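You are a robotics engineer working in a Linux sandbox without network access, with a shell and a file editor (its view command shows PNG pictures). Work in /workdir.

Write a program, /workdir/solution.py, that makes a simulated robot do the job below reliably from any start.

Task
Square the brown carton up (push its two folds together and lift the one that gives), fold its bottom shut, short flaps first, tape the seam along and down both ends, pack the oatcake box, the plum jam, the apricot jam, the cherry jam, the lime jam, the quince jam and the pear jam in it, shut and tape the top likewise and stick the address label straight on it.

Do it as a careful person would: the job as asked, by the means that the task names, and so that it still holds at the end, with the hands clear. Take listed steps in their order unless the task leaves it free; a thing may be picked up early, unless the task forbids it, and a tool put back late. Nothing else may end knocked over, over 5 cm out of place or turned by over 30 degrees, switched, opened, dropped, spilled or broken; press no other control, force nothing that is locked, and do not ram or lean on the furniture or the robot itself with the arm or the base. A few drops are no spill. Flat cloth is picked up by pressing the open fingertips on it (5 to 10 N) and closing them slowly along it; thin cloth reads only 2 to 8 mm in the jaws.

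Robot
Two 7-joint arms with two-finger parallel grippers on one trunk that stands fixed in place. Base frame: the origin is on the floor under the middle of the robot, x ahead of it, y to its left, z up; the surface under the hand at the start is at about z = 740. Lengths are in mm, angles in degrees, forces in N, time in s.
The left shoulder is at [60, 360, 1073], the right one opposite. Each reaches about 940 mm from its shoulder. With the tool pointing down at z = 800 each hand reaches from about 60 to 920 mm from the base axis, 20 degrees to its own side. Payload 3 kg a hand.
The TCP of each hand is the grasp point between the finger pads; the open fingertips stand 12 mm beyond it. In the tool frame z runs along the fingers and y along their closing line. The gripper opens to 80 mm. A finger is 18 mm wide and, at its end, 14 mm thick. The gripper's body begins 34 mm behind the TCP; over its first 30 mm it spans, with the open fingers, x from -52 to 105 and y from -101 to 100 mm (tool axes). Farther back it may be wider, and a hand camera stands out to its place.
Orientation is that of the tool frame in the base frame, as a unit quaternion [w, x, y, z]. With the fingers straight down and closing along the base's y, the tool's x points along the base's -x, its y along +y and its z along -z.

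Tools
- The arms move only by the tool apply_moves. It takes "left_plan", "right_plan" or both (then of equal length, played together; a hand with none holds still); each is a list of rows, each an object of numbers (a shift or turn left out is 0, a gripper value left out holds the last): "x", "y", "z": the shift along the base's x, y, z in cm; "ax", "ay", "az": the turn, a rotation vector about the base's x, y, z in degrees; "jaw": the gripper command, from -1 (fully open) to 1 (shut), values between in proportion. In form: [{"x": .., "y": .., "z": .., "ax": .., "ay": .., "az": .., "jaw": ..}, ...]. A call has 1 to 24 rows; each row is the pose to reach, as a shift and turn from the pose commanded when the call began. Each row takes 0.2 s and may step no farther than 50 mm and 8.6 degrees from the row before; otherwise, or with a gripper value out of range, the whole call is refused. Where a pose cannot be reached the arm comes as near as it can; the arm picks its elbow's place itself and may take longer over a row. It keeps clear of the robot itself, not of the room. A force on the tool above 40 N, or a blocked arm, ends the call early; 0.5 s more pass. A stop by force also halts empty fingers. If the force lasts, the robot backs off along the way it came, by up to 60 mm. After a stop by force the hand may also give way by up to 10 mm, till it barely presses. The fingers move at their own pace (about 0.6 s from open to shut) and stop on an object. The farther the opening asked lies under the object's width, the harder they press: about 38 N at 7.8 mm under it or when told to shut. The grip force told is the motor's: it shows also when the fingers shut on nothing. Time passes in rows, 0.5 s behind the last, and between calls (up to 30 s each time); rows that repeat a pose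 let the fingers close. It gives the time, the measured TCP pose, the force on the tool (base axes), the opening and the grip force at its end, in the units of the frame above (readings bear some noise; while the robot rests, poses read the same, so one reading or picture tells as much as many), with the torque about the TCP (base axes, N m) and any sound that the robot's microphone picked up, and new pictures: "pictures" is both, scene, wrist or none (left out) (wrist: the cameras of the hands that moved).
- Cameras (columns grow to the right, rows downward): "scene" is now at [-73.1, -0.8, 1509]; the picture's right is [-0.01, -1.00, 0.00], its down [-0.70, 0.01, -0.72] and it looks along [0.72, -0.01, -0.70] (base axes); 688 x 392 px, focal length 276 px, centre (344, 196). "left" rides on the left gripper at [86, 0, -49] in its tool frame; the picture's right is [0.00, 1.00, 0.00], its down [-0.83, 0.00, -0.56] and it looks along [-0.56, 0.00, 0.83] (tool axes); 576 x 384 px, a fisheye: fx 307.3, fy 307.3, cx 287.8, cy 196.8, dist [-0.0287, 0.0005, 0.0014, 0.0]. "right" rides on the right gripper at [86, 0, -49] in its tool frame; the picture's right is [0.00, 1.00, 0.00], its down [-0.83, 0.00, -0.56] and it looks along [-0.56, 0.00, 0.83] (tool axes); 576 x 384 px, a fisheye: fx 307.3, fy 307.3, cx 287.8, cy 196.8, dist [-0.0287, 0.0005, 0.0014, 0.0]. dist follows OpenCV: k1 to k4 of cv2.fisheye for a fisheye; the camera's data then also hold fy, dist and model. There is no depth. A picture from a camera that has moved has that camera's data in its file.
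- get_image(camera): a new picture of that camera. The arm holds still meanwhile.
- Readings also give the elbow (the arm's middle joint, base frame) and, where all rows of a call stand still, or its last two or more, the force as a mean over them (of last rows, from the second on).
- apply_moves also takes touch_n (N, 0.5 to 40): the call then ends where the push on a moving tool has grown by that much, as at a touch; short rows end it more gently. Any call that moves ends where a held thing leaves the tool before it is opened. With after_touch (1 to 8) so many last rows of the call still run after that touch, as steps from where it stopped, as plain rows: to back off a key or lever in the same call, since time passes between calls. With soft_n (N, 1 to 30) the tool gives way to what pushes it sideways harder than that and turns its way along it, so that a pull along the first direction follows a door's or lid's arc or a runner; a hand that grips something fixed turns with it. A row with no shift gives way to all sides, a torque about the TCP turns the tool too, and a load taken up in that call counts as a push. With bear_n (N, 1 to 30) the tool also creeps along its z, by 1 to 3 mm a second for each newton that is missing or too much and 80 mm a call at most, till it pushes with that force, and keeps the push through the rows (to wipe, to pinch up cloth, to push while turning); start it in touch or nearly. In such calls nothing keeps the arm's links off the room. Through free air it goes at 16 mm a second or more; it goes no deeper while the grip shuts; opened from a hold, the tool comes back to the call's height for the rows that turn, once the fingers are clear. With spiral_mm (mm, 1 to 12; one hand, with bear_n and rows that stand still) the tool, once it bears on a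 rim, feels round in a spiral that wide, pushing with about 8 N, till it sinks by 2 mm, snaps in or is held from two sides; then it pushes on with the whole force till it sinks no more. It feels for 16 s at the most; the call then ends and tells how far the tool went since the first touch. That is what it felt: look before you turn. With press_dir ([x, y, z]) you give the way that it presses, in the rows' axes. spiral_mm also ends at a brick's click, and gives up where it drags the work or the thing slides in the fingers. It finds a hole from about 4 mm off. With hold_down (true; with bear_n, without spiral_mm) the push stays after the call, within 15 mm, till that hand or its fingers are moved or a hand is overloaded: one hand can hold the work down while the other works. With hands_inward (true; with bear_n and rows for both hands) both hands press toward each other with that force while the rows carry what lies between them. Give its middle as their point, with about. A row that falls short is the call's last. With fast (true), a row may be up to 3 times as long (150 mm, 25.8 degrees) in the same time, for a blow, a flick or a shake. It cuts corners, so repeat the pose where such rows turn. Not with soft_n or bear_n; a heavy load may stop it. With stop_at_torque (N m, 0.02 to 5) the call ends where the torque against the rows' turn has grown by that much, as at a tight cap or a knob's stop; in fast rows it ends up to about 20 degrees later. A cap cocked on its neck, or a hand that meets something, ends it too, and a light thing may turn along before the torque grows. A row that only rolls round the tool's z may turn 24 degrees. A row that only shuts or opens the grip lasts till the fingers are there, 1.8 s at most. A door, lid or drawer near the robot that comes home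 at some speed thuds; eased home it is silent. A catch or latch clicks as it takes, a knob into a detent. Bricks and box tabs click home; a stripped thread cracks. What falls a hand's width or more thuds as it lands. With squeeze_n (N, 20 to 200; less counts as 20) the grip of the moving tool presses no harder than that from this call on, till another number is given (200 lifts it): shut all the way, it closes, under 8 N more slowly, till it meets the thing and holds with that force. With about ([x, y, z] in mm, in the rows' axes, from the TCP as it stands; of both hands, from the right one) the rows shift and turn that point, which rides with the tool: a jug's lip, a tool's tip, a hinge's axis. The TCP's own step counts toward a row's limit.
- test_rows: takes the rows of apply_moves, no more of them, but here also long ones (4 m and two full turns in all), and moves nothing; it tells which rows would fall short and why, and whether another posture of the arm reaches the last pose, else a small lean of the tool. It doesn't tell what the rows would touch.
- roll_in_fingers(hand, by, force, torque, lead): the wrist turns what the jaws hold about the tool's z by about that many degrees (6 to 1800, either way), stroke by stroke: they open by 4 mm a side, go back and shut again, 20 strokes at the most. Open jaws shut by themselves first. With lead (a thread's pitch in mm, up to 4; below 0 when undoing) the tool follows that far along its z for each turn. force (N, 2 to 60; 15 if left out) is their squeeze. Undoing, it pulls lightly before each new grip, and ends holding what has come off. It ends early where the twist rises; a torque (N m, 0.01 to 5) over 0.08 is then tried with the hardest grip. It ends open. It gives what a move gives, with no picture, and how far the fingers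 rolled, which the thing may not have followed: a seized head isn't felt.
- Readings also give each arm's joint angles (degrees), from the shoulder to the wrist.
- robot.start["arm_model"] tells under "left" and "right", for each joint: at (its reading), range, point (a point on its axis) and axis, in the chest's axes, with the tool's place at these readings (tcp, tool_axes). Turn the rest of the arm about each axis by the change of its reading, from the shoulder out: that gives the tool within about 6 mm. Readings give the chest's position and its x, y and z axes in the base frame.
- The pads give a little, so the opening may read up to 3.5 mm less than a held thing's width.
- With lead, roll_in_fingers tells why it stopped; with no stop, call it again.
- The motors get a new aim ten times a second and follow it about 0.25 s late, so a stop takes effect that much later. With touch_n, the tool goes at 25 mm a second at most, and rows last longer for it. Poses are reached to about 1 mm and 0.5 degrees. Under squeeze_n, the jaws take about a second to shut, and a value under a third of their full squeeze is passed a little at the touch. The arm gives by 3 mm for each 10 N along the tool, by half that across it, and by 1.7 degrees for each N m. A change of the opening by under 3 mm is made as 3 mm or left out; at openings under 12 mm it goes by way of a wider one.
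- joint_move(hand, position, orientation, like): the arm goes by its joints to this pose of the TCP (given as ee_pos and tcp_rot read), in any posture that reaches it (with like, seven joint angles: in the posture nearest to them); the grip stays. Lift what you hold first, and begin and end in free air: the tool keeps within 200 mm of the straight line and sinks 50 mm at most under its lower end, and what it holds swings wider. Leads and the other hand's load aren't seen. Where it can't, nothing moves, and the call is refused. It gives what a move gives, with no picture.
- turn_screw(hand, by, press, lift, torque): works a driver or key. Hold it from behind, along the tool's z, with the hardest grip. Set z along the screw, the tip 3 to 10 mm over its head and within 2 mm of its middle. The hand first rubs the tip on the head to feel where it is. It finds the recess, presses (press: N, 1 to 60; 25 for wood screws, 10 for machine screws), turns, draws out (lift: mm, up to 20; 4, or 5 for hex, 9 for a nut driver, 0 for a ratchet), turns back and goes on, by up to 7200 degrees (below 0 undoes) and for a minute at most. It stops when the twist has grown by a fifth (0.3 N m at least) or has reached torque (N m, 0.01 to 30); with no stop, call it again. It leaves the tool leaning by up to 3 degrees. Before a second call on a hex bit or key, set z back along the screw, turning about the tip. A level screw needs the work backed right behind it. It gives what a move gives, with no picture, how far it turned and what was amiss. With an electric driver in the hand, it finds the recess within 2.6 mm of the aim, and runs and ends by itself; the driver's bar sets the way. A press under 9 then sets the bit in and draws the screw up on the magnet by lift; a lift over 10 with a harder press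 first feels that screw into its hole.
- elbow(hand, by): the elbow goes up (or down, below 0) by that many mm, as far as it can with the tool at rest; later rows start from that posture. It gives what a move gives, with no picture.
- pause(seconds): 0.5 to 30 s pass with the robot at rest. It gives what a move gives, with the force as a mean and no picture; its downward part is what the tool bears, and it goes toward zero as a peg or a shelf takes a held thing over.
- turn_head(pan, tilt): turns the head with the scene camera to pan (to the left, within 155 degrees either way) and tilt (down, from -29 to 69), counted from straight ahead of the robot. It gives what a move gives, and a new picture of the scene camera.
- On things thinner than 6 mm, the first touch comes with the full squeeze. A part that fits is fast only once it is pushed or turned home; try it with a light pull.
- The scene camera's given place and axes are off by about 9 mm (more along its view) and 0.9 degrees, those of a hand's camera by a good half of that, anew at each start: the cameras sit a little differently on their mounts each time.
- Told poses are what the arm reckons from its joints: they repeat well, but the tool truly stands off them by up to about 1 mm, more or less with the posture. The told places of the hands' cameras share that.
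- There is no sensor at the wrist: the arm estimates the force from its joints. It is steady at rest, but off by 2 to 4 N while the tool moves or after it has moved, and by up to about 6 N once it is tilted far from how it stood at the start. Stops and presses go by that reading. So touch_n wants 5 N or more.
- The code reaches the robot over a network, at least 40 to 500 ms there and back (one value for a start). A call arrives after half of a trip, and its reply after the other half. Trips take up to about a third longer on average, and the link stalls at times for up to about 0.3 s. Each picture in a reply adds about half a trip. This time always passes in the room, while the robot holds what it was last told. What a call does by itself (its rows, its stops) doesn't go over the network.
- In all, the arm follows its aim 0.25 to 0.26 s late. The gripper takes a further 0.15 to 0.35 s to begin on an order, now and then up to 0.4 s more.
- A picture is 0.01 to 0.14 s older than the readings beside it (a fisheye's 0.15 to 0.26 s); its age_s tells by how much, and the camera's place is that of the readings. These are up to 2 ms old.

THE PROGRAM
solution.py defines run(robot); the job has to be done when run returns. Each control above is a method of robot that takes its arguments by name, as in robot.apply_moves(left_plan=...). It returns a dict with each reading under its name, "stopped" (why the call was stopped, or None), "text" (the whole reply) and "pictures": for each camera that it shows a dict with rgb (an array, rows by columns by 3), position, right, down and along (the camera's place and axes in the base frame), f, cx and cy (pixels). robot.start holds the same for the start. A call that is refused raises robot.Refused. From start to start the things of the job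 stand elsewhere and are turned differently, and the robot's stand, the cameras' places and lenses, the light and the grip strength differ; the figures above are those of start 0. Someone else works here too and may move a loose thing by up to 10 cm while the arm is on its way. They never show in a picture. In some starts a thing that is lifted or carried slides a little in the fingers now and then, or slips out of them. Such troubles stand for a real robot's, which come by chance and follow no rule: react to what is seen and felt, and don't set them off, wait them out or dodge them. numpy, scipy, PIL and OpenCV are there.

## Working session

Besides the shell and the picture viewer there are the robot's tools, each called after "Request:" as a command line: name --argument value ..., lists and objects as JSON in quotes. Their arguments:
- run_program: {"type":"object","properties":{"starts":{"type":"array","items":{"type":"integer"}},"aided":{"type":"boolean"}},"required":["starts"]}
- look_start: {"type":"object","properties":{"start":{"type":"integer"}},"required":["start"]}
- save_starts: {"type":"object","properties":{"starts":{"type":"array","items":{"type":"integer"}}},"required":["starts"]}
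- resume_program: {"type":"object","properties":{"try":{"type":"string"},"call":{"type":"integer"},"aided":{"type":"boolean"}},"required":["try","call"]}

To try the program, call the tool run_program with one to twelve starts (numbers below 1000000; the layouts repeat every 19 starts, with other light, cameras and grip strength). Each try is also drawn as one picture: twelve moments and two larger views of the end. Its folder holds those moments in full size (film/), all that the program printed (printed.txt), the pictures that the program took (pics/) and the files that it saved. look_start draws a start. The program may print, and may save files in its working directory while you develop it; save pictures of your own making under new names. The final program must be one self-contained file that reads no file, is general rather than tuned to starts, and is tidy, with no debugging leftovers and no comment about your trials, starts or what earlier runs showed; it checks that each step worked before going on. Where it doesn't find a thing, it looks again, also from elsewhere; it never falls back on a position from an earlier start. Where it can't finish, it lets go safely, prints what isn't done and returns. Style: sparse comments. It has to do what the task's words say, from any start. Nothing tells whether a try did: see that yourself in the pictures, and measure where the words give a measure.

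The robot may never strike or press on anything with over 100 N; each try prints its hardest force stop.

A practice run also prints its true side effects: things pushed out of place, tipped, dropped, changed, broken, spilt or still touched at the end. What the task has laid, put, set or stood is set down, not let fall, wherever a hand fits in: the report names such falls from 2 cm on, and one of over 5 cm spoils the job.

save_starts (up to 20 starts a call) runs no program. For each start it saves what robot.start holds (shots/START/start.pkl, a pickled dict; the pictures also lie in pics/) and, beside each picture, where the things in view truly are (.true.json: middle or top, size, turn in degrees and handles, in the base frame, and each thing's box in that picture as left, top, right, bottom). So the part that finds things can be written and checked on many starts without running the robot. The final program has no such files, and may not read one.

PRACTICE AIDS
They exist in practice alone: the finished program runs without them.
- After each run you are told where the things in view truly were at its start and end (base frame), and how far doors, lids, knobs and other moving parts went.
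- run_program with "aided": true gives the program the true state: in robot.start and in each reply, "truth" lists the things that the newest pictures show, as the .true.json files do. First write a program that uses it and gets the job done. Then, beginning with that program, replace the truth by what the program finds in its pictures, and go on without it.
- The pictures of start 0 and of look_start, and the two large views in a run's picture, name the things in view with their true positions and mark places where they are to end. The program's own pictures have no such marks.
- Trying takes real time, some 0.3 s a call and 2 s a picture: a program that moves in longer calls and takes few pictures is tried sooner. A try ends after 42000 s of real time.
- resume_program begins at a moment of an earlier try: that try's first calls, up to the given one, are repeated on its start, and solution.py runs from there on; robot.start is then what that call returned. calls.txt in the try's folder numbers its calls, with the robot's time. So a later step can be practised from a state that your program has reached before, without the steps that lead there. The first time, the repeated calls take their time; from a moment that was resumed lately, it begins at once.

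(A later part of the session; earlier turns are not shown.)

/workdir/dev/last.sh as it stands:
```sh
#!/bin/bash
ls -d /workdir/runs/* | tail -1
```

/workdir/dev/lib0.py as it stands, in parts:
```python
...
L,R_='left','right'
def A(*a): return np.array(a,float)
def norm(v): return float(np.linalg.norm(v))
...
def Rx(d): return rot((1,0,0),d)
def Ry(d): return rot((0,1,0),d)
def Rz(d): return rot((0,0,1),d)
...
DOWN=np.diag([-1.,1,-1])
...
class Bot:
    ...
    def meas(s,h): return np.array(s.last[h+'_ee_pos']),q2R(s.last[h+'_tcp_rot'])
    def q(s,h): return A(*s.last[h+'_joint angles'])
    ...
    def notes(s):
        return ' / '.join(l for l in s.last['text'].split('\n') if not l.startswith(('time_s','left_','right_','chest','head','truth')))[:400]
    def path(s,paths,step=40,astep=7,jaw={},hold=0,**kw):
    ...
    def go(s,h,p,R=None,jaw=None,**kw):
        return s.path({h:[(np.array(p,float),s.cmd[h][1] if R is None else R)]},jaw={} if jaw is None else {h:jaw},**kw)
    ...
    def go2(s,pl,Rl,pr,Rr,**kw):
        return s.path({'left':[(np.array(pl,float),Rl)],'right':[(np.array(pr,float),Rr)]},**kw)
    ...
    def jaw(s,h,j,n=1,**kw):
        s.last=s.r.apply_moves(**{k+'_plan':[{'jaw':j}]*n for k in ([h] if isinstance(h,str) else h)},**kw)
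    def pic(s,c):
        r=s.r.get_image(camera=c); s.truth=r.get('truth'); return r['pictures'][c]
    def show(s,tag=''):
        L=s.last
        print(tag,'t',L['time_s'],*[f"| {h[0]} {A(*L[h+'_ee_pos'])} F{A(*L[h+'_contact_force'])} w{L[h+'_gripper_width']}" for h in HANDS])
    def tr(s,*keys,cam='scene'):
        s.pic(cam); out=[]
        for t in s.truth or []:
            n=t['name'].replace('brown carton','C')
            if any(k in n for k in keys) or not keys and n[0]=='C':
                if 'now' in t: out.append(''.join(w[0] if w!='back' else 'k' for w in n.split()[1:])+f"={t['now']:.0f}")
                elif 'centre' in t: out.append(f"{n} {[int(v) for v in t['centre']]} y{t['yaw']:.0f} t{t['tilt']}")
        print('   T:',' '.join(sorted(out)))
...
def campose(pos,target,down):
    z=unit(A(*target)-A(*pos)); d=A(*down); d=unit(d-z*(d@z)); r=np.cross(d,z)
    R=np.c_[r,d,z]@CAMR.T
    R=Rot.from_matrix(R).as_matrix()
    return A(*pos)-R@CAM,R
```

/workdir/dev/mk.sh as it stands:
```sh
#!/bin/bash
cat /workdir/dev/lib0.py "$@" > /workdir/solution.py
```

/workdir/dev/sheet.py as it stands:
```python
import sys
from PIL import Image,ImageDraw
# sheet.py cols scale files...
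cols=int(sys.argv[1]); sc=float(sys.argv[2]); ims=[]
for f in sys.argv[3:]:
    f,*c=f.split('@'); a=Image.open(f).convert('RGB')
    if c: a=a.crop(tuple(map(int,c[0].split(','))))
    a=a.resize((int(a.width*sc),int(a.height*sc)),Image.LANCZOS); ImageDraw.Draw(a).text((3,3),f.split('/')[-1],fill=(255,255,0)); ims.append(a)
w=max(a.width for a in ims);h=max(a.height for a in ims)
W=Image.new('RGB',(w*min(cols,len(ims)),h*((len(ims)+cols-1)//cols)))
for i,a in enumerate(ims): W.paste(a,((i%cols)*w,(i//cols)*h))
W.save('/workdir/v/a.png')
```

View /workdir/v/a.png

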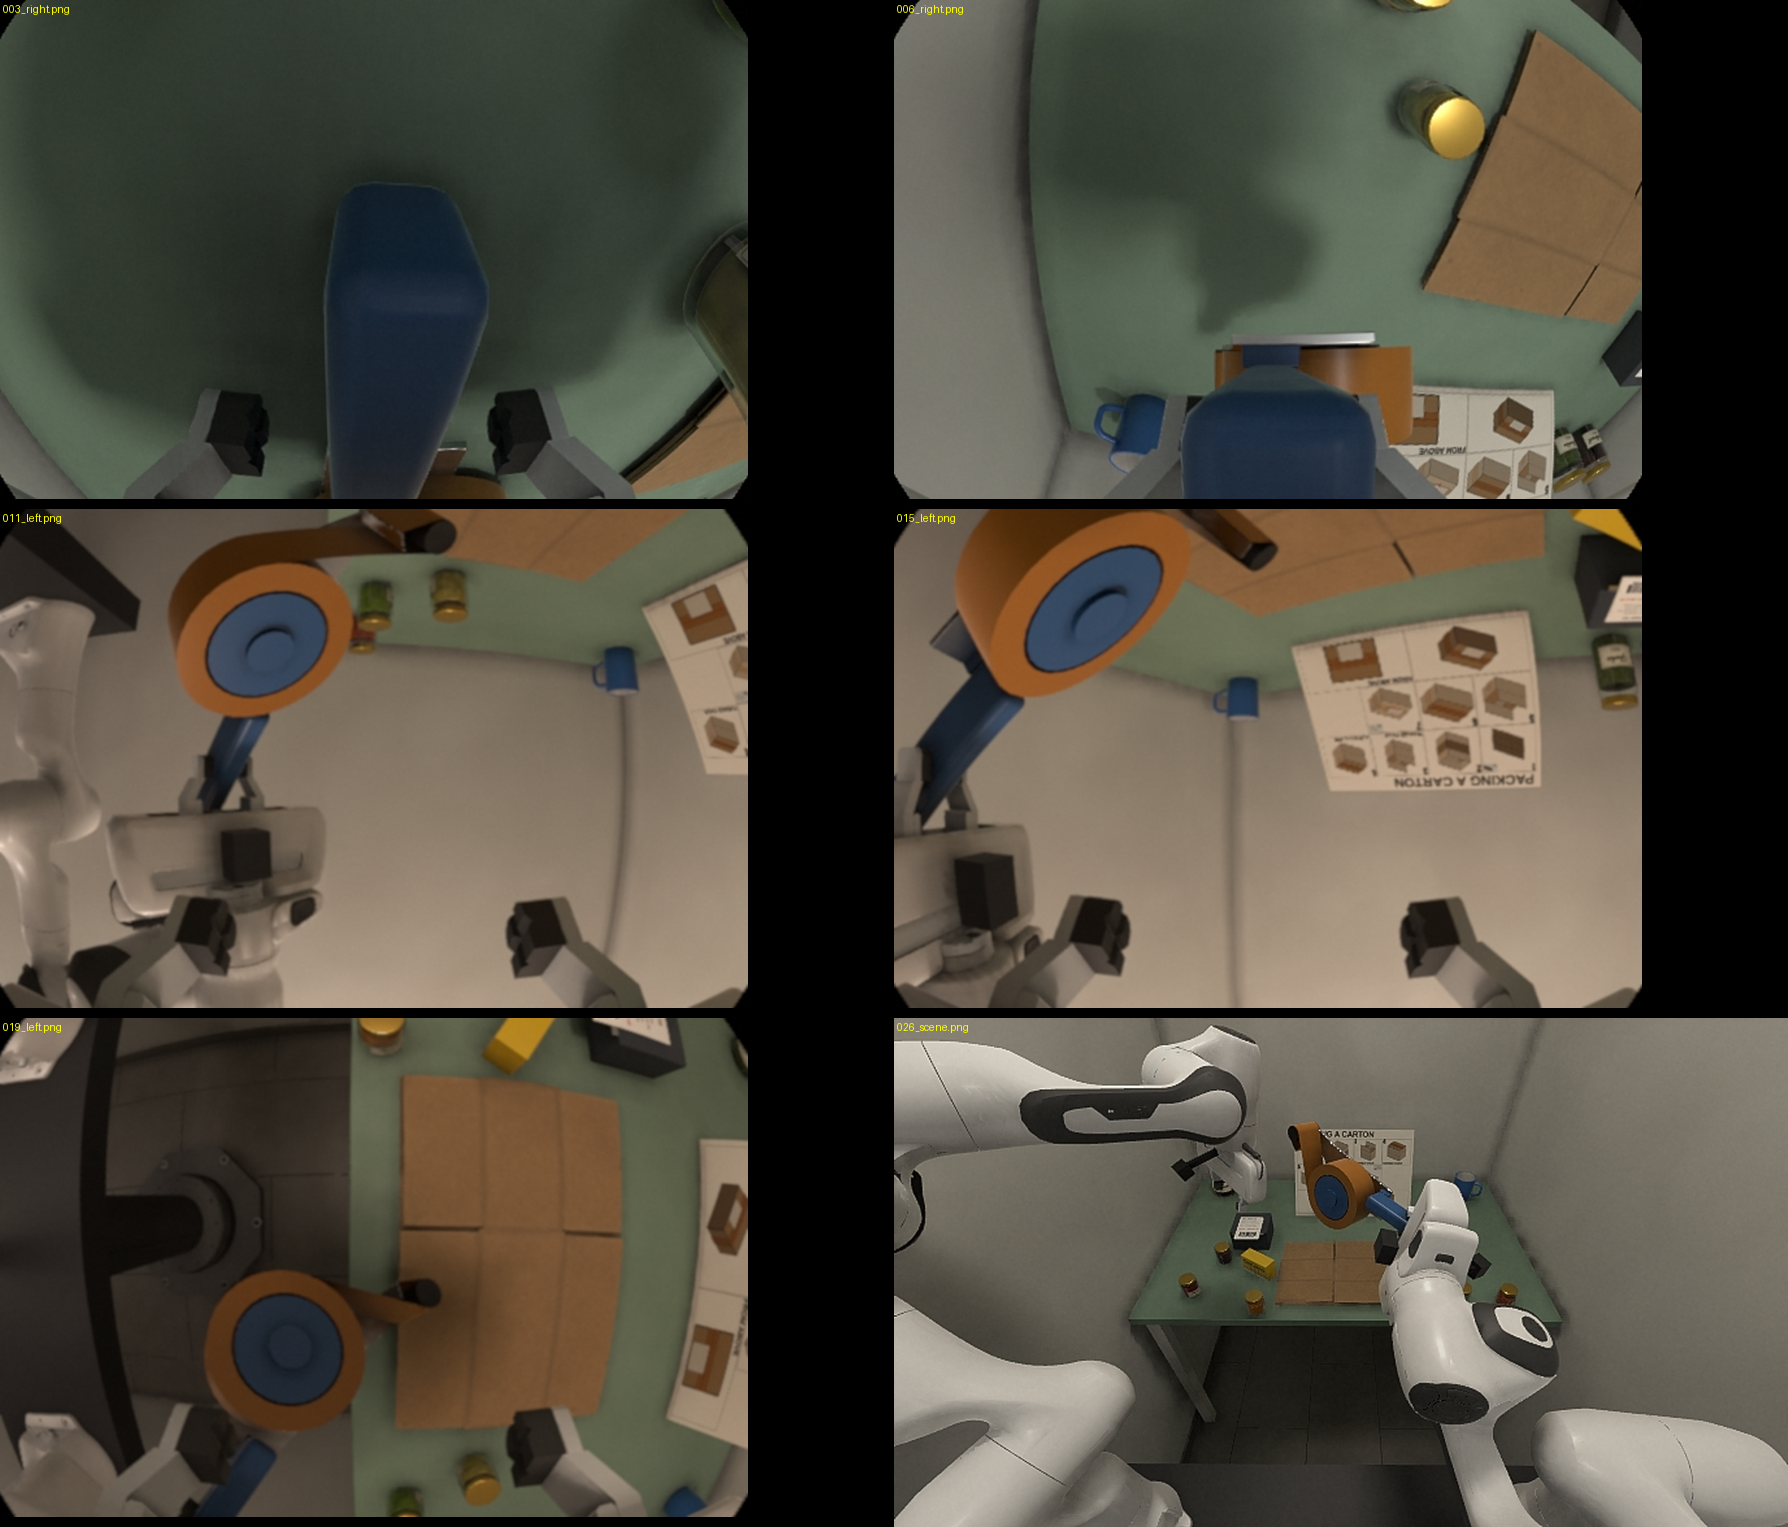

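```bash
cd /workdir; cat > dev/cam.py <<'EOF'
import numpy as np, cv2, json
from PIL import Image
def load(f):
    d=json.load(open(f.replace('.png','.json'))); d['rgb']=np.array(Image.open(f).convert('RGB'))
    for k in ('position','right','down','along'): d[k]=np.array(d[k],float)
    return d
def proj(c,P):
    Q=(np.asarray(P,float)-c['position'])@np.c_[c['right'],c['down'],c['along']]
    if c.get('model')=='fisheye':
        r=np.hypot(Q[...,0],Q[...,1])+1e-9; t=np.arctan2(r,Q[...,2]); k=c['dist']
        s=t*(1+k[0]*t**2+k[1]*t**4+k[2]*t**6+k[3]*t**8)/r
    else: s=1/np.maximum(Q[...,2],1e-6)
    return np.stack([c['cx']+c['f']*s*Q[...,0],c['cy']+c.get('fy',c['f'])*s*Q[...,1]],-1)
def ray(c,uv):
    uv=np.asarray(uv,float); x=(uv[...,0]-c['cx'])/c['f']; y=(uv[...,1]-c['cy'])/c.get('fy',c['f']); z=np.ones_like(x)
    if c.get('model')=='fisheye':
        d=np.hypot(x,y)+1e-9; t=d.copy(); k=c['dist']
        for _ in range(8): t=d/(1+k[0]*t**2+k[1]*t**4+k[2]*t**6+k[3]*t**8)
        x,y,z=x*np.sin(t)/d,y*np.sin(t)/d,np.cos(t)
    v=np.stack([x,y,z],-1)@np.array([c['right'],c['down'],c['along']]); return v/np.linalg.norm(v,axis=-1,keepdims=True)
def onz(c,uv,z):
    v=ray(c,uv); return c['position']+v*((z-c['position'][2])/v[...,2])[...,None]
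def ortho(c,o,u,v,w,h,s=1,grid=0):
    a,b=np.meshgrid(np.arange(int(w*s))/s,np.arange(int(h*s))/s)
    P=np.array(o,float)+a[...,None]*np.array(u,float)+b[...,None]*np.array(v,float)
    m=proj(c,P).astype(np.float32); im=cv2.remap(c['rgb'],m[...,0],m[...,1],cv2.INTER_CUBIC)
    if grid:
        iu=int(np.argmax(np.abs(u))); iv=int(np.argmax(np.abs(v)))
        for k in range(0,int(w),grid):
            im[:,int(k*s)]=im[:,int(k*s)]//2+100; cv2.putText(im,str(int(o[iu]+k*u[iu])),(int(k*s)+1,10),0,.35,(255,255,0))
        for k in range(0,int(h),grid):
            im[int(k*s)]=im[int(k*s)]//2+100; cv2.putText(im,str(int(o[iv]+k*v[iv])),(0,int(k*s)+10),0,.35,(255,255,0))
    return im
def save(im,f='/workdir/v/a.png'): Image.fromarray(im).save(f)
def gam(im,g=.6): return (255*(im/255.)**g).astype(np.uint8)
EOF
cd dev; python3 -c "
from cam import *
c=load('../runs/002_start0/pics/005_right.png'); c2=load('../runs/002_start0/pics/003_right.png');c3=load('../runs/003_start0/pics/002_right.png');c4=load('../runs/003_start0/pics/005_right.png')
f=lambda c,z:gam(ortho(c,(660,-280,z),(1,0,0),(0,-1,0),360,180,2.5,20))
save(np.vstack([np.hstack([f(c,796),f(c,743)]),np.hstack([f(c3,796),f(c3,743)])]))
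s=load('../shots/0/pics/000_scene.png')
r=load('../shots/0/pics/000_right.png');l=load('../shots/0/pics/000_left.png')
print(onz(r,[(33,57),(115,352)],740),onz(l,[(482,68),(447,345)],740))
"
```

```text
[[ 528.26868605 -617.94576635  740.        ]
 [1387.59906494 -800.1195419   740.        ]] [[ 538.409605    581.54104343  740.        ]
 [1385.11341072  823.28045408  740.        ]]
```

View /workdir/v/a.png

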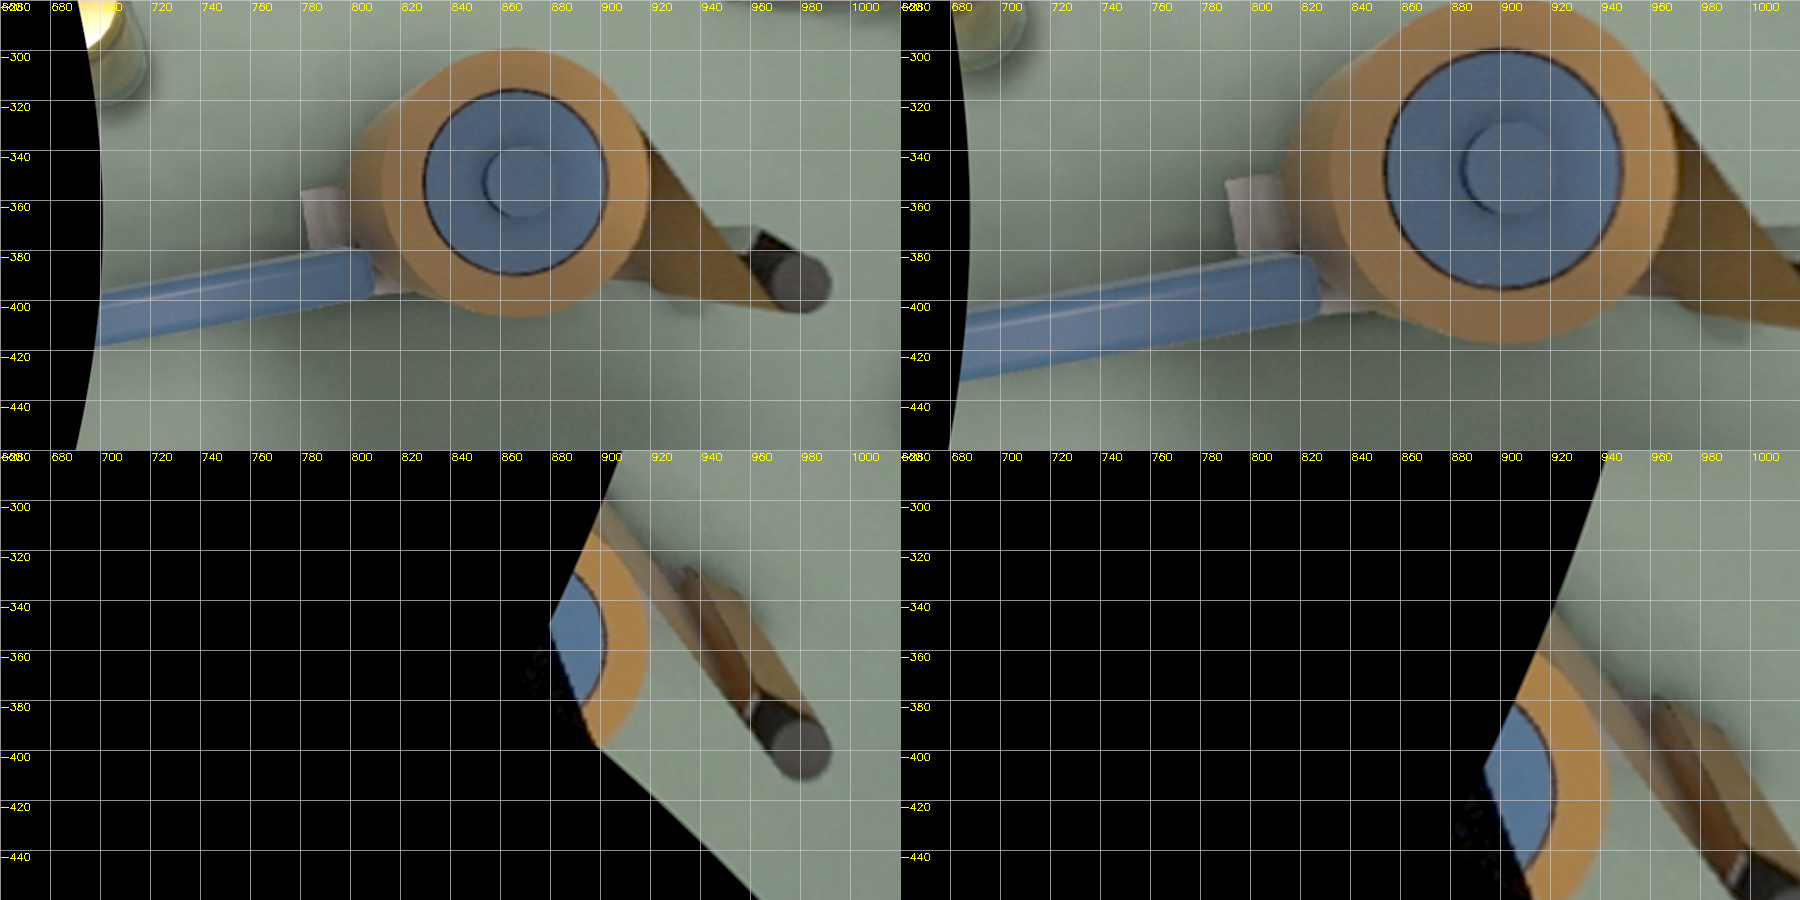

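```bash
cd /workdir/dev; python3 -c "
from cam import *
s=load('../runs/004_start0/pics/026_scene.png')
s5=load('../shots/5/pics/000_scene.png')
s13=load('../shots/13/pics/000_scene.png')
f=lambda c,z:gam(ortho(c,(1700,1100,z),(0,-1,0),(-1,0,0),2200,1700,.27,200),.5)
save(np.vstack([np.hstack([f(s,0),f(s5,0),f(s13,0)]),np.hstack([f(s,740),f(s5,740),f(s13,740)])]))
import json
for n in range(19):
    T={}
    for c in ['scene','left','right']:
        for t in json.load(open(f'../shots/{n}/pics/000_{c}.true.json'))['things']: T[t['name']]=t
    t=T['brown carton inside']; a=np.radians(t['yaw']+90); R=np.array([[np.cos(a),np.sin(a)],[-np.sin(a),np.cos(a)]]); o=np.array(t['top'][:2])+np.array([45,-85])@R
    print(n,o.round(),t['yaw']+90,*[k[:3]+str((R@(np.array(t['centre'][:2])-o)).round().astype(int).tolist()).replace(' ','') for k,t in T.items() if 'carton' not in k])
"; grep -n "" ../runs/004_start0/calls.txt | tail -5
```

```text
0 [720. -15.] 0.0 oat[-1,265] plu[45,383] apr[-157,249] che[-95,447] lim[-121,-326] qui[-127,-451] pea[-30,-272] add[125,310] blu[114,-356]
1 [706. -35.] 0.0 oat[51,417] plu[54,316] apr[-115,385] che[-17,310] lim[-86,-335] qui[-137,-412] pea[-16,-252] add[139,330]
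2 [720. -15.] 0.0 oat[-18,456] plu[-122,298] apr[22,342] che[33,262] lim[-125,-241] qui[-133,-414] pea[-30,-272] add[125,310]
3 [689.  -8.] 0.0 oat[103,333] plu[102,439] apr[-90,352] che[-9,269] lim[-91,-281] qui[-59,-389] pea[-5,-246] add[251,276]
4 [720.  35.] 0.0 oat[37,247] plu[-80,371] apr[-169,347] che[-112,509] lim[-136,-228] qui[-111,-362] pea[66,-228] add[105,365]
5 [647. 504.] 40.0 oat[-168,303] plu[-272,43] apr[-271,231] che[-132,453] lim[-189,-322] qui[-183,-467] pea[-78,-229] add[-6,308] lab[20,309]
6 [720. -15.] 0.0 oat[59,435] plu[-117,431] apr[41,260] che[-47,264] lim[-109,-314] qui[-164,-433] pea[-30,-272] add[125,310]
7 [703. -25.] -2.0 oat[37,320] plu[-99,362] apr[-108,489] che[-72,263] lim[-90,-266] qui[-56,-381] pea[97,-229] add[178,325]
8 [720.  85.] 0.0 oat[-5,365] plu[-17,431] apr[-136,366] che[0,271] lim[-122,-451] qui[-132,-362] pea[-30,-272] add[125,310] lab[151,310]
9 [720. -15.] 0.0 oat[-61,457] plu[-107,299] apr[-161,405] che[-30,272] lim[-115,-272] qui[-143,-412] pea[-30,-272] add[125,310] lab[151,310]
10 [720. -15.] 0.0 oat[-129,301] plu[97,430] apr[2,263] che[-81,439] lim[-153,-292] qui[-123,-408] pea[-30,-272] add[125,310] lab[151,310]
11 [705. 108.] -3.0 oat[-56,307] plu[48,435] apr[-64,419] che[68,258] lim[-39,-320] qui[-39,-432] pea[43,-310] add[211,286]
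12 [720. -15.] 0.0 oat[86,429] plu[181,159] apr[-160,390] che[30,261] lim[-160,-281] qui[-162,-372] pea[-30,-272] add[125,310]
13 [699.  95.] 23.0 oat[84,402] plu[135,275] apr[220,403] che[286,29] lim[-198,-192] qui[-254,-304] pea[-49,-263] add[274,189]
14 [685.  36.] -2.0 oat[24,393] plu[-100,380] apr[-100,486] che[-31,271] lim[-63,-264] qui[-89,-402] pea[25,-237] add[170,294] blu[182,-325]
15 [714.  23.] 12.0 oat[151,377] plu[5,275] apr[30,379] che[124,260] lim[-114,-231] qui[-114,-343] pea[-30,-249] add[277,208]
16 [720. -15.] 0.0 oat[-44,348] plu[-40,458] apr[-153,272] che[190,177] lim[-162,-261] qui[-164,-365] pea[-102,-451] add[125,310]
17 [681.  37.] 5.0 oat[70,440] plu[-44,273] apr[-16,384] che[47,271] lim[-106,-252] qui[-109,-465] pea[13,-235] add[243,177]
18 [721.  -8.] 8.0 oat[-67,449] plu[64,316] apr[158,445] che[-72,290] lim[-154,-255] qui[-182,-328] pea[-77,-270] add[171,299] lab[196,294]
17:17 31.8 s apply_moves
18:18 34.9 s apply_moves
19:19 36.9 s apply_moves
20:20 40.3 s apply_moves
21:21 40.5 s get_image
```

View /workdir/v/a.png

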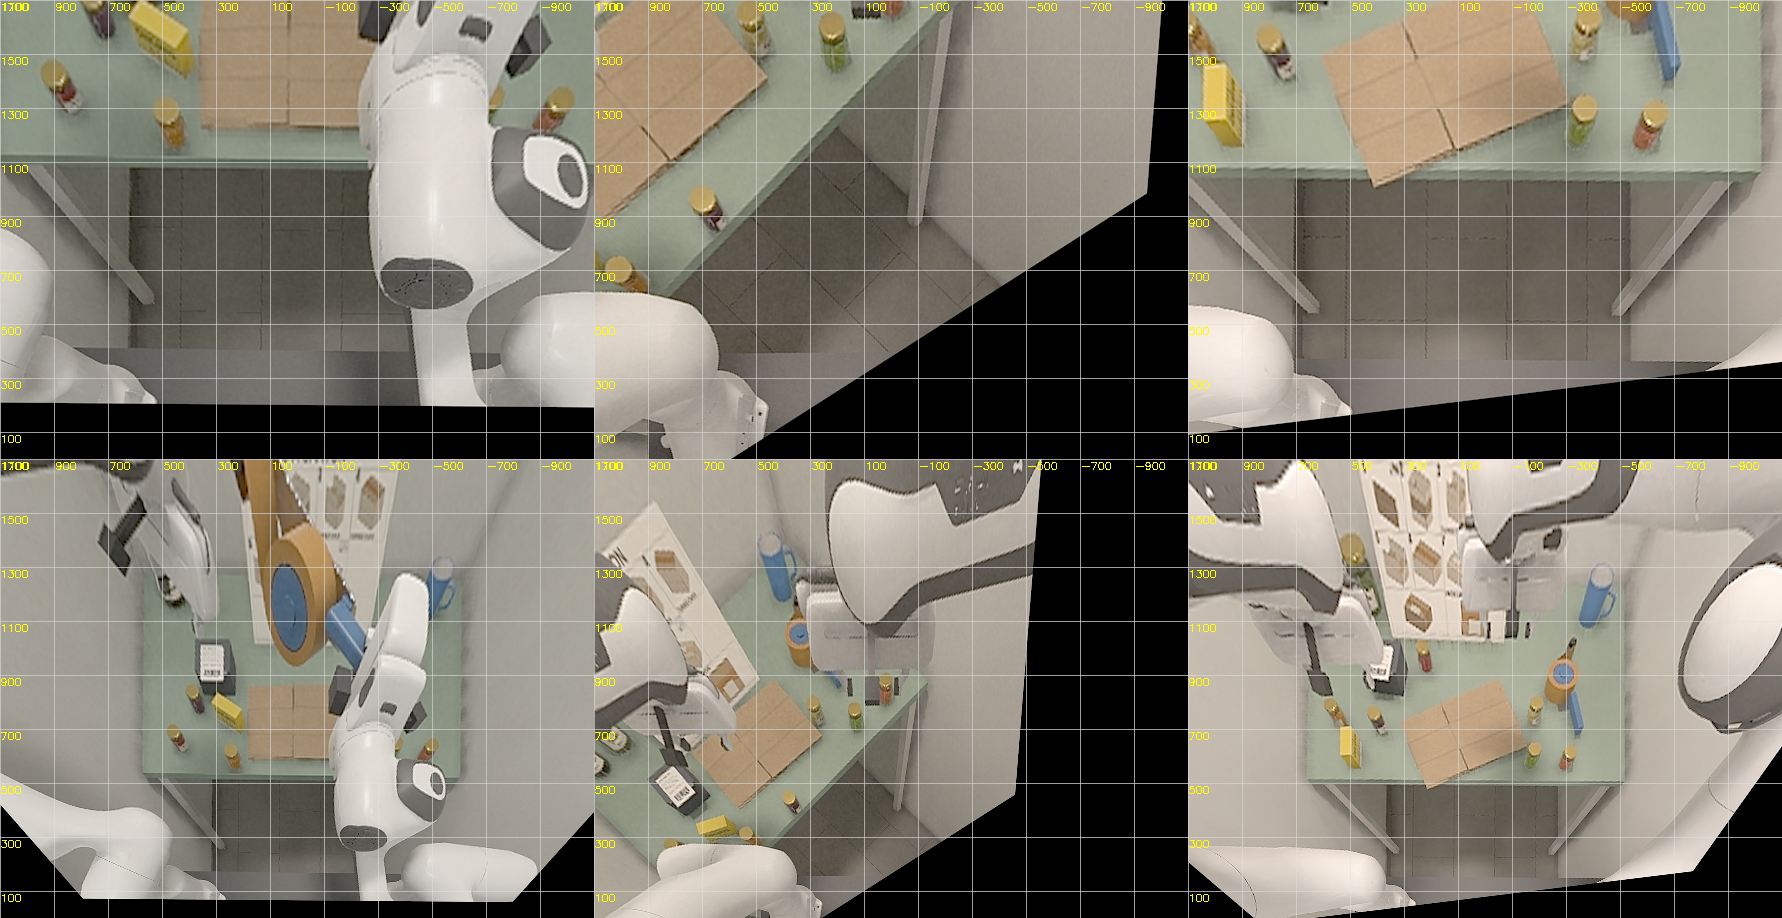

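```bash
cd /workdir; python3 - <<'EOF'
s=open('dev/lib0.py').read()
s=s.replace("'chest','head','truth')))[:400]","'chest','head','truth','stops so far')) and 'joints allow' not in l)[:400]")
open('dev/lib0.py','w').write(s)
EOF
cat > dev/e1.py <<'EOF'
def park(b,h,a,ya,c,yc,z=790):
    b.go(h,(*a,900),Rz(ya)@DOWN,jaw=-1); b.go(h,(*a,z)); b.jaw(h,1,squeeze_n=20); b.go(h,(*a,z+85),hold=2); b.show('held')
    b.go(h,(*c,z+85),Rz(yc)@DOWN); b.go(h,(*c,z+1)); b.jaw(h,-1); b.go(h,(*c,900))
def run(robot):
    b=Bot(robot)
    park(b,L,(719,250),57,(730,480),90,785)
    park(b,L,(563,234),0,(570,350),-90)
    park(b,R_,(690,-287),0,(660,-520),90)
    Rl=Rx(-40)@Rz(-90)@DOWN; Rr=Rz(90)@DOWN
    b.go2((720,215,900),Rl,(720,-240,900),Rr,jaw={L:-.3,R_:-.3})
    b.go2((720,215,775),Rl,(720,-240,775),Rr); b.show()
    b.go(L,(720,215,745),touch_n=5); b.show()
    b.go(R_,(720,-240,745),touch_n=5); b.show()
    print(b.q(L),b.q(R_)); b.tr()
EOF
dev/mk.sh dev/e1.py
```

```text
(no output)
```

Request:
run_program --starts '[0]' --aided true

```text
start 0: the program ran to its end; ended at 54 s after 29 calls; force stops 1, the hardest at 176 N; side effects: none; picture: runs/005_start0/film.png
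truly, at the start (base frame, mm): oatcake box middle [719.0, 250.0, 770.0], turned 57.0 degrees; brown carton inside top [675.0, 70.0, 828.0], turned -90.0 degrees; plum jam middle [765.0, 368.0, 772.0], turned 77.0 degrees; apricot jam middle [563.0, 234.0, 772.0], turned 22.0 degrees; cherry jam middle [625.0, 432.0, 772.0], turned -41.0 degrees; lime jam middle [599.0, -341.0, 772.0], turned 100.0 degrees; quince jam middle [593.0, -466.0, 772.0], turned -20.0 degrees; pear jam middle [690.0, -287.0, 772.0], turned -75.0 degrees; address label middle [845.0, 295.0, 815.0], turned -90.0 degrees; brown carton back bottom flap middle [626.0, -100.0, 752.0], turned to 0.0 degrees (shut 90.0, open 0.0); brown carton back wall middle [720.0, -100.0, 752.0], turned to 178.0 degrees (shut 90.0, open 0.0); brown carton back top flap middle [814.0, -100.0, 752.0], turned to 0.0 degrees (shut 90.0, open 0.0); blue tape gun middle [834.0, -371.0, 769.0], turned 10.0 degrees; brown carton left bottom flap middle [630.0, 105.0, 749.0], turned to 0.0 degrees (shut 90.0, open 0.0); brown carton left wall middle [720.0, 105.0, 749.0], turned to 2.0 degrees (shut 90.0, open 0.0); brown carton front bottom flap middle [626.0, 70.0, 742.0], turned to 0.0 degrees (shut 90.0, open 0.0)
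truly, at the end (base frame, mm): oatcake box middle [730.0, 480.0, 770.0], turned 90.0 degrees; brown carton inside top [675.0, 70.0, 828.0], turned -90.0 degrees; plum jam middle [765.0, 368.0, 772.0], turned 77.0 degrees; apricot jam middle [570.0, 350.0, 772.0], turned -69.0 degrees; cherry jam middle [625.0, 432.0, 772.0], turned -41.0 degrees; lime jam middle [599.0, -341.0, 772.0], turned 100.0 degrees; quince jam middle [593.0, -466.0, 772.0], turned -20.0 degrees; pear jam middle [660.0, -519.0, 772.0], turned 15.0 degrees; address label middle [845.0, 295.0, 815.0], turned -90.0 degrees; brown carton right wall middle [720.0, -135.0, 745.0], turned to 2.0 degrees (shut 90.0, open 0.0); brown carton left wall middle [720.0, 105.0, 749.0], turned to 2.0 degrees (shut 90.0, open 0.0); brown carton right bottom flap middle [630.0, -135.0, 745.0], turned to -0.0 degrees (shut 90.0, open 0.0); brown carton right top flap middle [810.0, -135.0, 745.0], turned to -0.0 degrees (shut 90.0, open 0.0); brown carton back wall middle [720.0, -100.0, 752.0], turned to 178.0 degrees (shut 90.0, open 0.0); brown carton left top flap middle [810.0, 105.0, 749.0], turned to 0.0 degrees (shut 90.0, open 0.0); brown carton left bottom flap middle [630.0, 105.0, 749.0], turned to 0.0 degrees (shut 90.0, open 0.0)
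truly, parts that move: brown carton back bottom flap turns from 90 (shut) to 0 (open) degrees: 0 at the start, 0 to 0 on the way, 0 at the end; brown carton back wall turns from 90 (shut) to 0 (open) degrees: 178 at the start, 178 to 178 on the way, 178 at the end; brown carton back top flap turns from 90 (shut) to 0 (open) degrees: 0 at the start, 0 to 0 on the way, 0 at the end; brown carton left bottom flap turns from 90 (shut) to 0 (open) degrees: 0 at the start, 0 to 0 on the way, 0 at the end; brown carton left wall turns from 90 (shut) to 0 (open) degrees: 2 at the start, 2 to 2 on the way, 2 at the end; brown carton front bottom flap turns from 90 (shut) to 0 (open) degrees: 0 at the start, 0 to 0 on the way, 0 at the end; brown carton left top flap turns from 90 (shut) to 0 (open) degrees: 0 at the start, 0 to 0 on the way, 0 at the end; brown carton front top flap turns from 90 (shut) to 0 (open) degrees: 0 at the start, 0 to 0 on the way, 0 at the end
held t 8.7 | l [718.7 249.9 870.1] F[ 0.1  0.  -2.3] w39.0 | r [ 621.5 -239.1 1051.8] F[-1.  -0.9 -0.9] w80.0
held t 23.6 | l [563.  233.8 874.8] F[ 0.2  1.6 -1.7] w49.3 | r [ 621.2 -239.3 1051.9] F[-1.6 -1.7  0.1] w80.0
held t 37.9 | l [570.1 350.  900. ] F[ 0.5  1.4 -1.2] w80.0 | r [ 690.2 -287.5  875.2] F[-1.  -1.7 -1.9] w48.3
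  note: stopped in row 4 (left hand): the force on the tool passed its limit at 176 N (the readings are from after the stop); the commanded pose is now the measured one
 t 49.7 | l [721.2 215.4 797.7] F[ 3.1  2.  -2.2] w51.8 | r [ 720.8 -241.1  795. ] F[ 0.  -0.9 -1.8] w52.2
  note: stopped in row 1 (left hand): the force on the tool changed by as much as was asked; the commanded pose now lies on the row's line, as far along as the tool got
 t 50.8 | l [720.7 215.3 797.5] F[ 1.2  2.  -1.5] w51.8 | r [ 720.8 -240.7  796.8] F[ 0.1 -2.  -0.5] w52.2
  note: stopped in row 2 (right hand): the force on the tool changed by as much as was asked; the commanded pose now lies on the row's line, as far along as the tool got
 t 53.6 | l [720.9 215.5 797.6] F[ 1.8  1.8 -3.1] w51.8 | r [ 720.4 -239.5  752.7] F[-0.1 -1.6 -0.8] w52.2
[ -21.6   51.1   31.4   97.5   25.5   39.2 -110.9] [ -2.6  49.6  14.2  95.2 -18.1  37.5 -68.4]
   T: kbf=0 ktf=0 kw=178 lbf=0 ltf=0 lw=2
```

```bash
cd /workdir; R=$(dev/last.sh); tail -1 $R/calls.txt; python3 dev/sheet.py 1 1 $R/film.png
```

```text
29 53.8 s get_image
```

View /workdir/v/a.png

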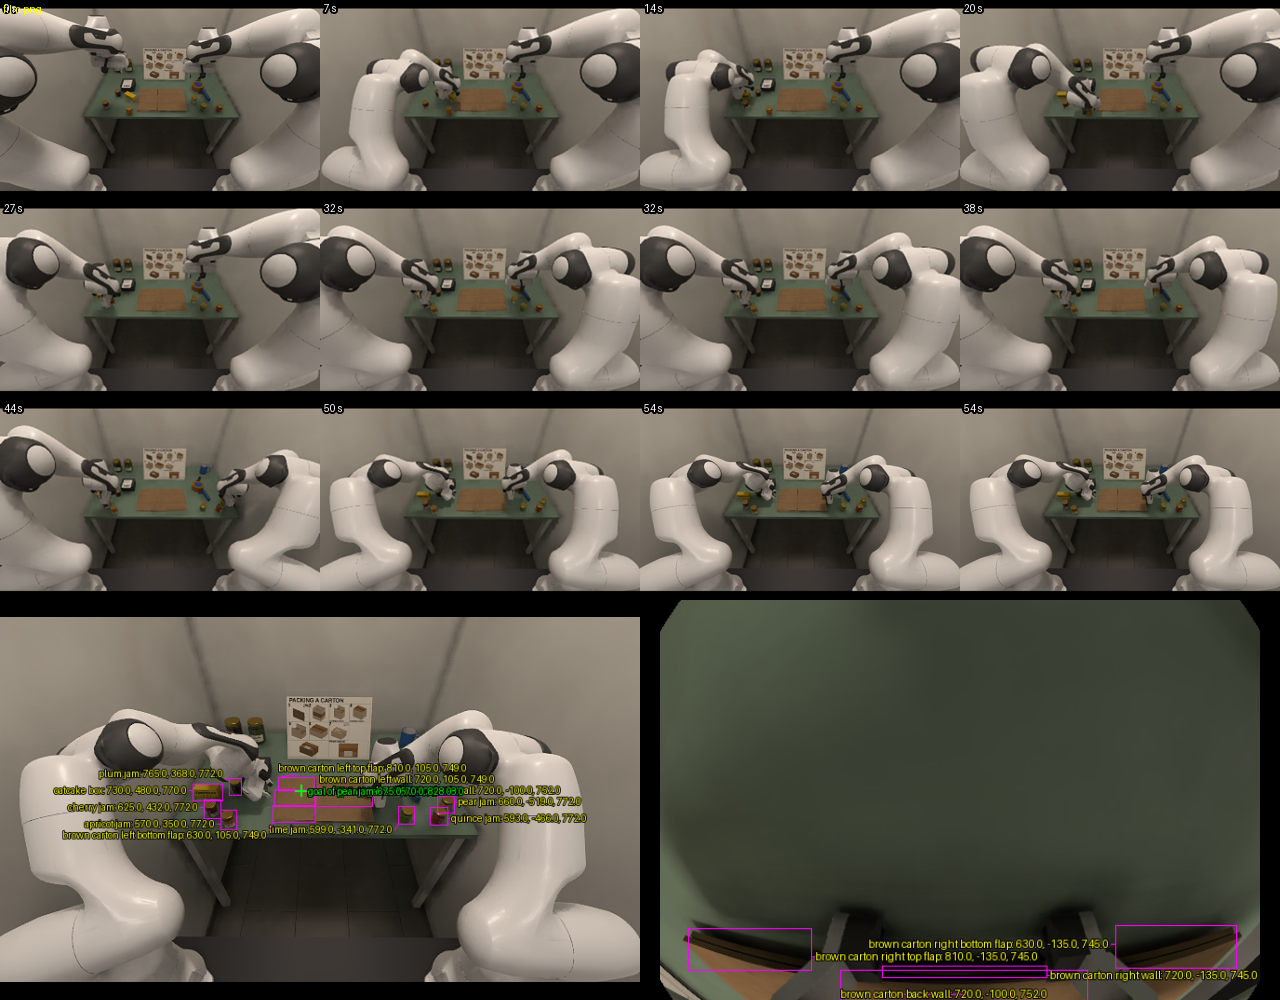

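```bash
cd /workdir; cat > dev/e1.py <<'EOF'
def run(robot):
    b=Bot(robot)
    b.go(L,(550,330,1100),DOWN)
    b.go(R_,(560,-150,1000),DOWN,jaw=0); 
    c=A(560,-150,1080)
    p,R=campose(c+A(0,330,0),c,(0,0,1)); b.go(L,p,R,pictures='wrist'); b.show()
    b.go(R_,(560,-150,1000),Rz(90)@DOWN); b.pic(L)
    b.go(L,(550,330,1100),DOWN)
    for yaw,tilts in [(0,(0,-25,-45,-70)),(180,(-45,-60,-75)),(90,(-25,-45,-65))]:
        b.go(R_,(720,-80,950),Rz(yaw/2)@DOWN)
        for t in tilts:
            R=Ry(t)@Rz(yaw)@DOWN
            b.go(R_,(720,-80,900),R)
            b.go(R_,(720,-80,755),touch_n=5); d=R.T@A(0,0,-1)
            print(yaw,t,'dir',np.round(d,2).tolist(),'support',round(b.meas(R_)[0][2]-754,1),b.q(R_))
            b.go(R_,(720,-80,900))
        b.go(R_,(720,-80,950),Rz(yaw)@DOWN)
EOF
dev/mk.sh dev/e1.py
```

```text
(no output)
```

Request:
run_program --starts '[0]'

```text
start 0: the program ran to its end; ended at 121 s after 42 calls; force stops 0; side effects: none; picture: runs/006_start0/film.png
truly, at the start (base frame, mm): oatcake box middle [719.0, 250.0, 770.0], turned 57.0 degrees; brown carton inside top [675.0, 70.0, 828.0], turned -90.0 degrees; plum jam middle [765.0, 368.0, 772.0], turned 77.0 degrees; apricot jam middle [563.0, 234.0, 772.0], turned 22.0 degrees; cherry jam middle [625.0, 432.0, 772.0], turned -41.0 degrees; lime jam middle [599.0, -341.0, 772.0], turned 100.0 degrees; quince jam middle [593.0, -466.0, 772.0], turned -20.0 degrees; pear jam middle [690.0, -287.0, 772.0], turned -75.0 degrees; address label middle [845.0, 295.0, 815.0], turned -90.0 degrees; brown carton back bottom flap middle [626.0, -100.0, 752.0], turned to 0.0 degrees (shut 90.0, open 0.0); brown carton back wall middle [720.0, -100.0,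 752.0], turned to 178.0 degrees (shut 90.0, open 0.0); brown carton back top flap middle [814.0, -100.0, 752.0], turned to 0.0 degrees (shut 90.0, open 0.0); blue tape gun middle [834.0, -371.0, 769.0], turned 10.0 degrees; brown carton left bottom flap middle [630.0, 105.0, 749.0], turned to 0.0 degrees (shut 90.0, open 0.0); brown carton left wall middle [720.0, 105.0, 749.0], turned to 2.0 degrees (shut 90.0, open 0.0); brown carton front bottom flap middle [626.0, 70.0, 742.0], turned to 0.0 degrees (shut 90.0, open 0.0)
truly, at the end (base frame, mm): brown carton middle [720.0, 72.0, 742.0], turned -90.0 degrees; oatcake box middle [719.0, 250.0, 770.0], turned 57.0 degrees; brown carton inside top [675.0, 72.0, 828.0], turned -90.0 degrees; plum jam middle [765.0, 368.0, 772.0], turned 77.0 degrees; apricot jam middle [563.0, 234.0, 772.0], turned 22.0 degrees; cherry jam middle [625.0, 432.0, 772.0], turned -41.0 degrees; lime jam middle [599.0, -341.0, 772.0], turned 100.0 degrees; quince jam middle [593.0, -466.0, 772.0], turned -20.0 degrees; pear jam middle [690.0, -287.0, 772.0], turned -75.0 degrees; address label middle [845.0, 295.0, 815.0], turned -90.0 degrees; brown carton back wall middle [720.0, -98.0, 752.0], turned to 178.0 degrees (shut 90.0, open 0.0); brown carton back bottom flap middle [626.0, -98.0, 751.0], turned to 0.4 degrees (shut 90.0, open 0.0); brown carton back top flap middle [814.0, -98.0, 752.0], turned to 0.0 degrees (shut 90.0, open 0.0); brown carton front bottom flap middle [626.0, 72.0, 742.0], turned to 0.0 degrees (shut 90.0, open 0.0); brown carton front top flap middle [814.0, 72.0, 742.0], turned to -0.0 degrees (shut 90.0, open 0.0); brown carton left wall middle [720.0, 107.0, 749.0], turned to 2.0 degrees (shut 90.0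, open 0.0)
truly, parts that move: brown carton back bottom flap turns from 90 (shut) to 0 (open) degrees: 0 at the start, 0 to 0.4 on the way, 0.4 at the end; brown carton back wall turns from 90 (shut) to 0 (open) degrees: 178 at the start, 178 to 178 on the way, 178 at the end; brown carton back top flap turns from 90 (shut) to 0 (open) degrees: 0 at the start, 0 to 0 on the way, 0 at the end; brown carton left bottom flap turns from 90 (shut) to 0 (open) degrees: 0 at the start, 0 to 0 on the way, 0 at the end; brown carton left wall turns from 90 (shut) to 0 (open) degrees: 2 at the start, 2 to 2 on the way, 2 at the end; brown carton front bottom flap turns from 90 (shut) to 0 (open) degrees: 0 at the start, 0 to 0 on the way, 0 at the end; brown carton front top flap turns from 90 (shut) to 0 (open) degrees: 0 at the start, 0 to 0 on the way, -0 at the end
 as much as was asked; the commanded pose now lies on the row's line, as far along as the tool got
0 0 dir [0.0, 0.0, 1.0] support 11.9 [22.1 53.8  1.1 82.5 -1.2 43.7 23.5]
  note: stopped in row 4 (right hand): the force on the tool changed by as much as was asked; the commanded pose now lies on the row's line, as far along as the tool got
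0 -25 dir [0.42, 0.0, 0.91] support 14.3 [ 33.5  49.9 -12.  100.4 -15.    8.3  42.1]
  note: stopped in row 4 (right hand): the force on the tool changed by as much as was asked; the commanded pose now lies on the row's line, as far along as the tool got
0 -45 dir [0.71, 0.0, 0.71] support 31.9 [ 59.2  60.4 -41.7 106.8 -16.8 -15.4  64.7]
  note: stopped in row 3 (right hand): the force on the tool changed by as much as was asked; the commanded pose now lies on the row's line, as far along as the tool got
0 -70 dir [0.94, 0.0, 0.34] support 76.1 [ 80.8  86.2 -63.2 111.3  11.5 -28.9  72. ]
  note: stopped in row 4 (right hand): the force on the tool changed by as much as was asked; the commanded pose now lies on the row's line, as far along as the tool got
180 -45 dir [-0.71, 0.0, 0.71] support 14.6 [  25.8   50.4   -6.    92.5 -109.3   12.5  -50.9]
  note: stopped in row 4 (right hand): the force on the tool changed by as much as was asked; the commanded pose now lies on the row's line, as far along as the tool got
180 -60 dir [-0.87, 0.0, 0.5] support 21.7 [  28.    48.7   -3.7   97.1 -135.4   29.7  -24.4]
  note: stopped in row 4 (right hand): the force on the tool changed by as much as was asked; the commanded pose now lies on the row's line, as far along as the tool got
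180 -75 dir [-0.97, 0.0, 0.26] support 38.4 [  31.7   47.8   -4.   103.5 -143.2   49.3  -14.9]
  note: stopped in row 4 (right hand): the force on the tool changed by as much as was asked; the commanded pose now lies on the row's line, as far along as the tool got
90 -25 dir [0.0, 0.42, 0.91] support 24.2 [ 25.3  48.   -4.4  99.6 -32.5  11.2 -36.5]
  note: stopped in row 4 (right hand): the force on the tool changed by as much as was asked; the commanded pose now lies on the row's line, as far along as the tool got
90 -45 dir [0.0, 0.71, 0.71] support 39.5 [ 60.2  61.6 -49.  102.1 -49.  -15.3   7.7]
  note: stopped in row 3 (right hand): the force on the tool changed by as much as was asked; the commanded pose now lies on the row's line, as far along as the tool got
90 -65 dir [0.0, 0.91, 0.42] support 72.6 [ 81.9  88.6 -70.4 110.9 -11.5 -28.1   6. ]
```

```bash
cd /workdir/dev; R=$(./last.sh); python3 -c "
from cam import *
import glob
f=sorted(glob.glob('$R/pics/*left.png'))[1:]
save(np.hstack([gam(ortho(load(g),(720,-150,1300),(-1,0,0),(0,0,-1),320,340,2,20),.8) for g in f]))
"
```

```text
(no output)
```

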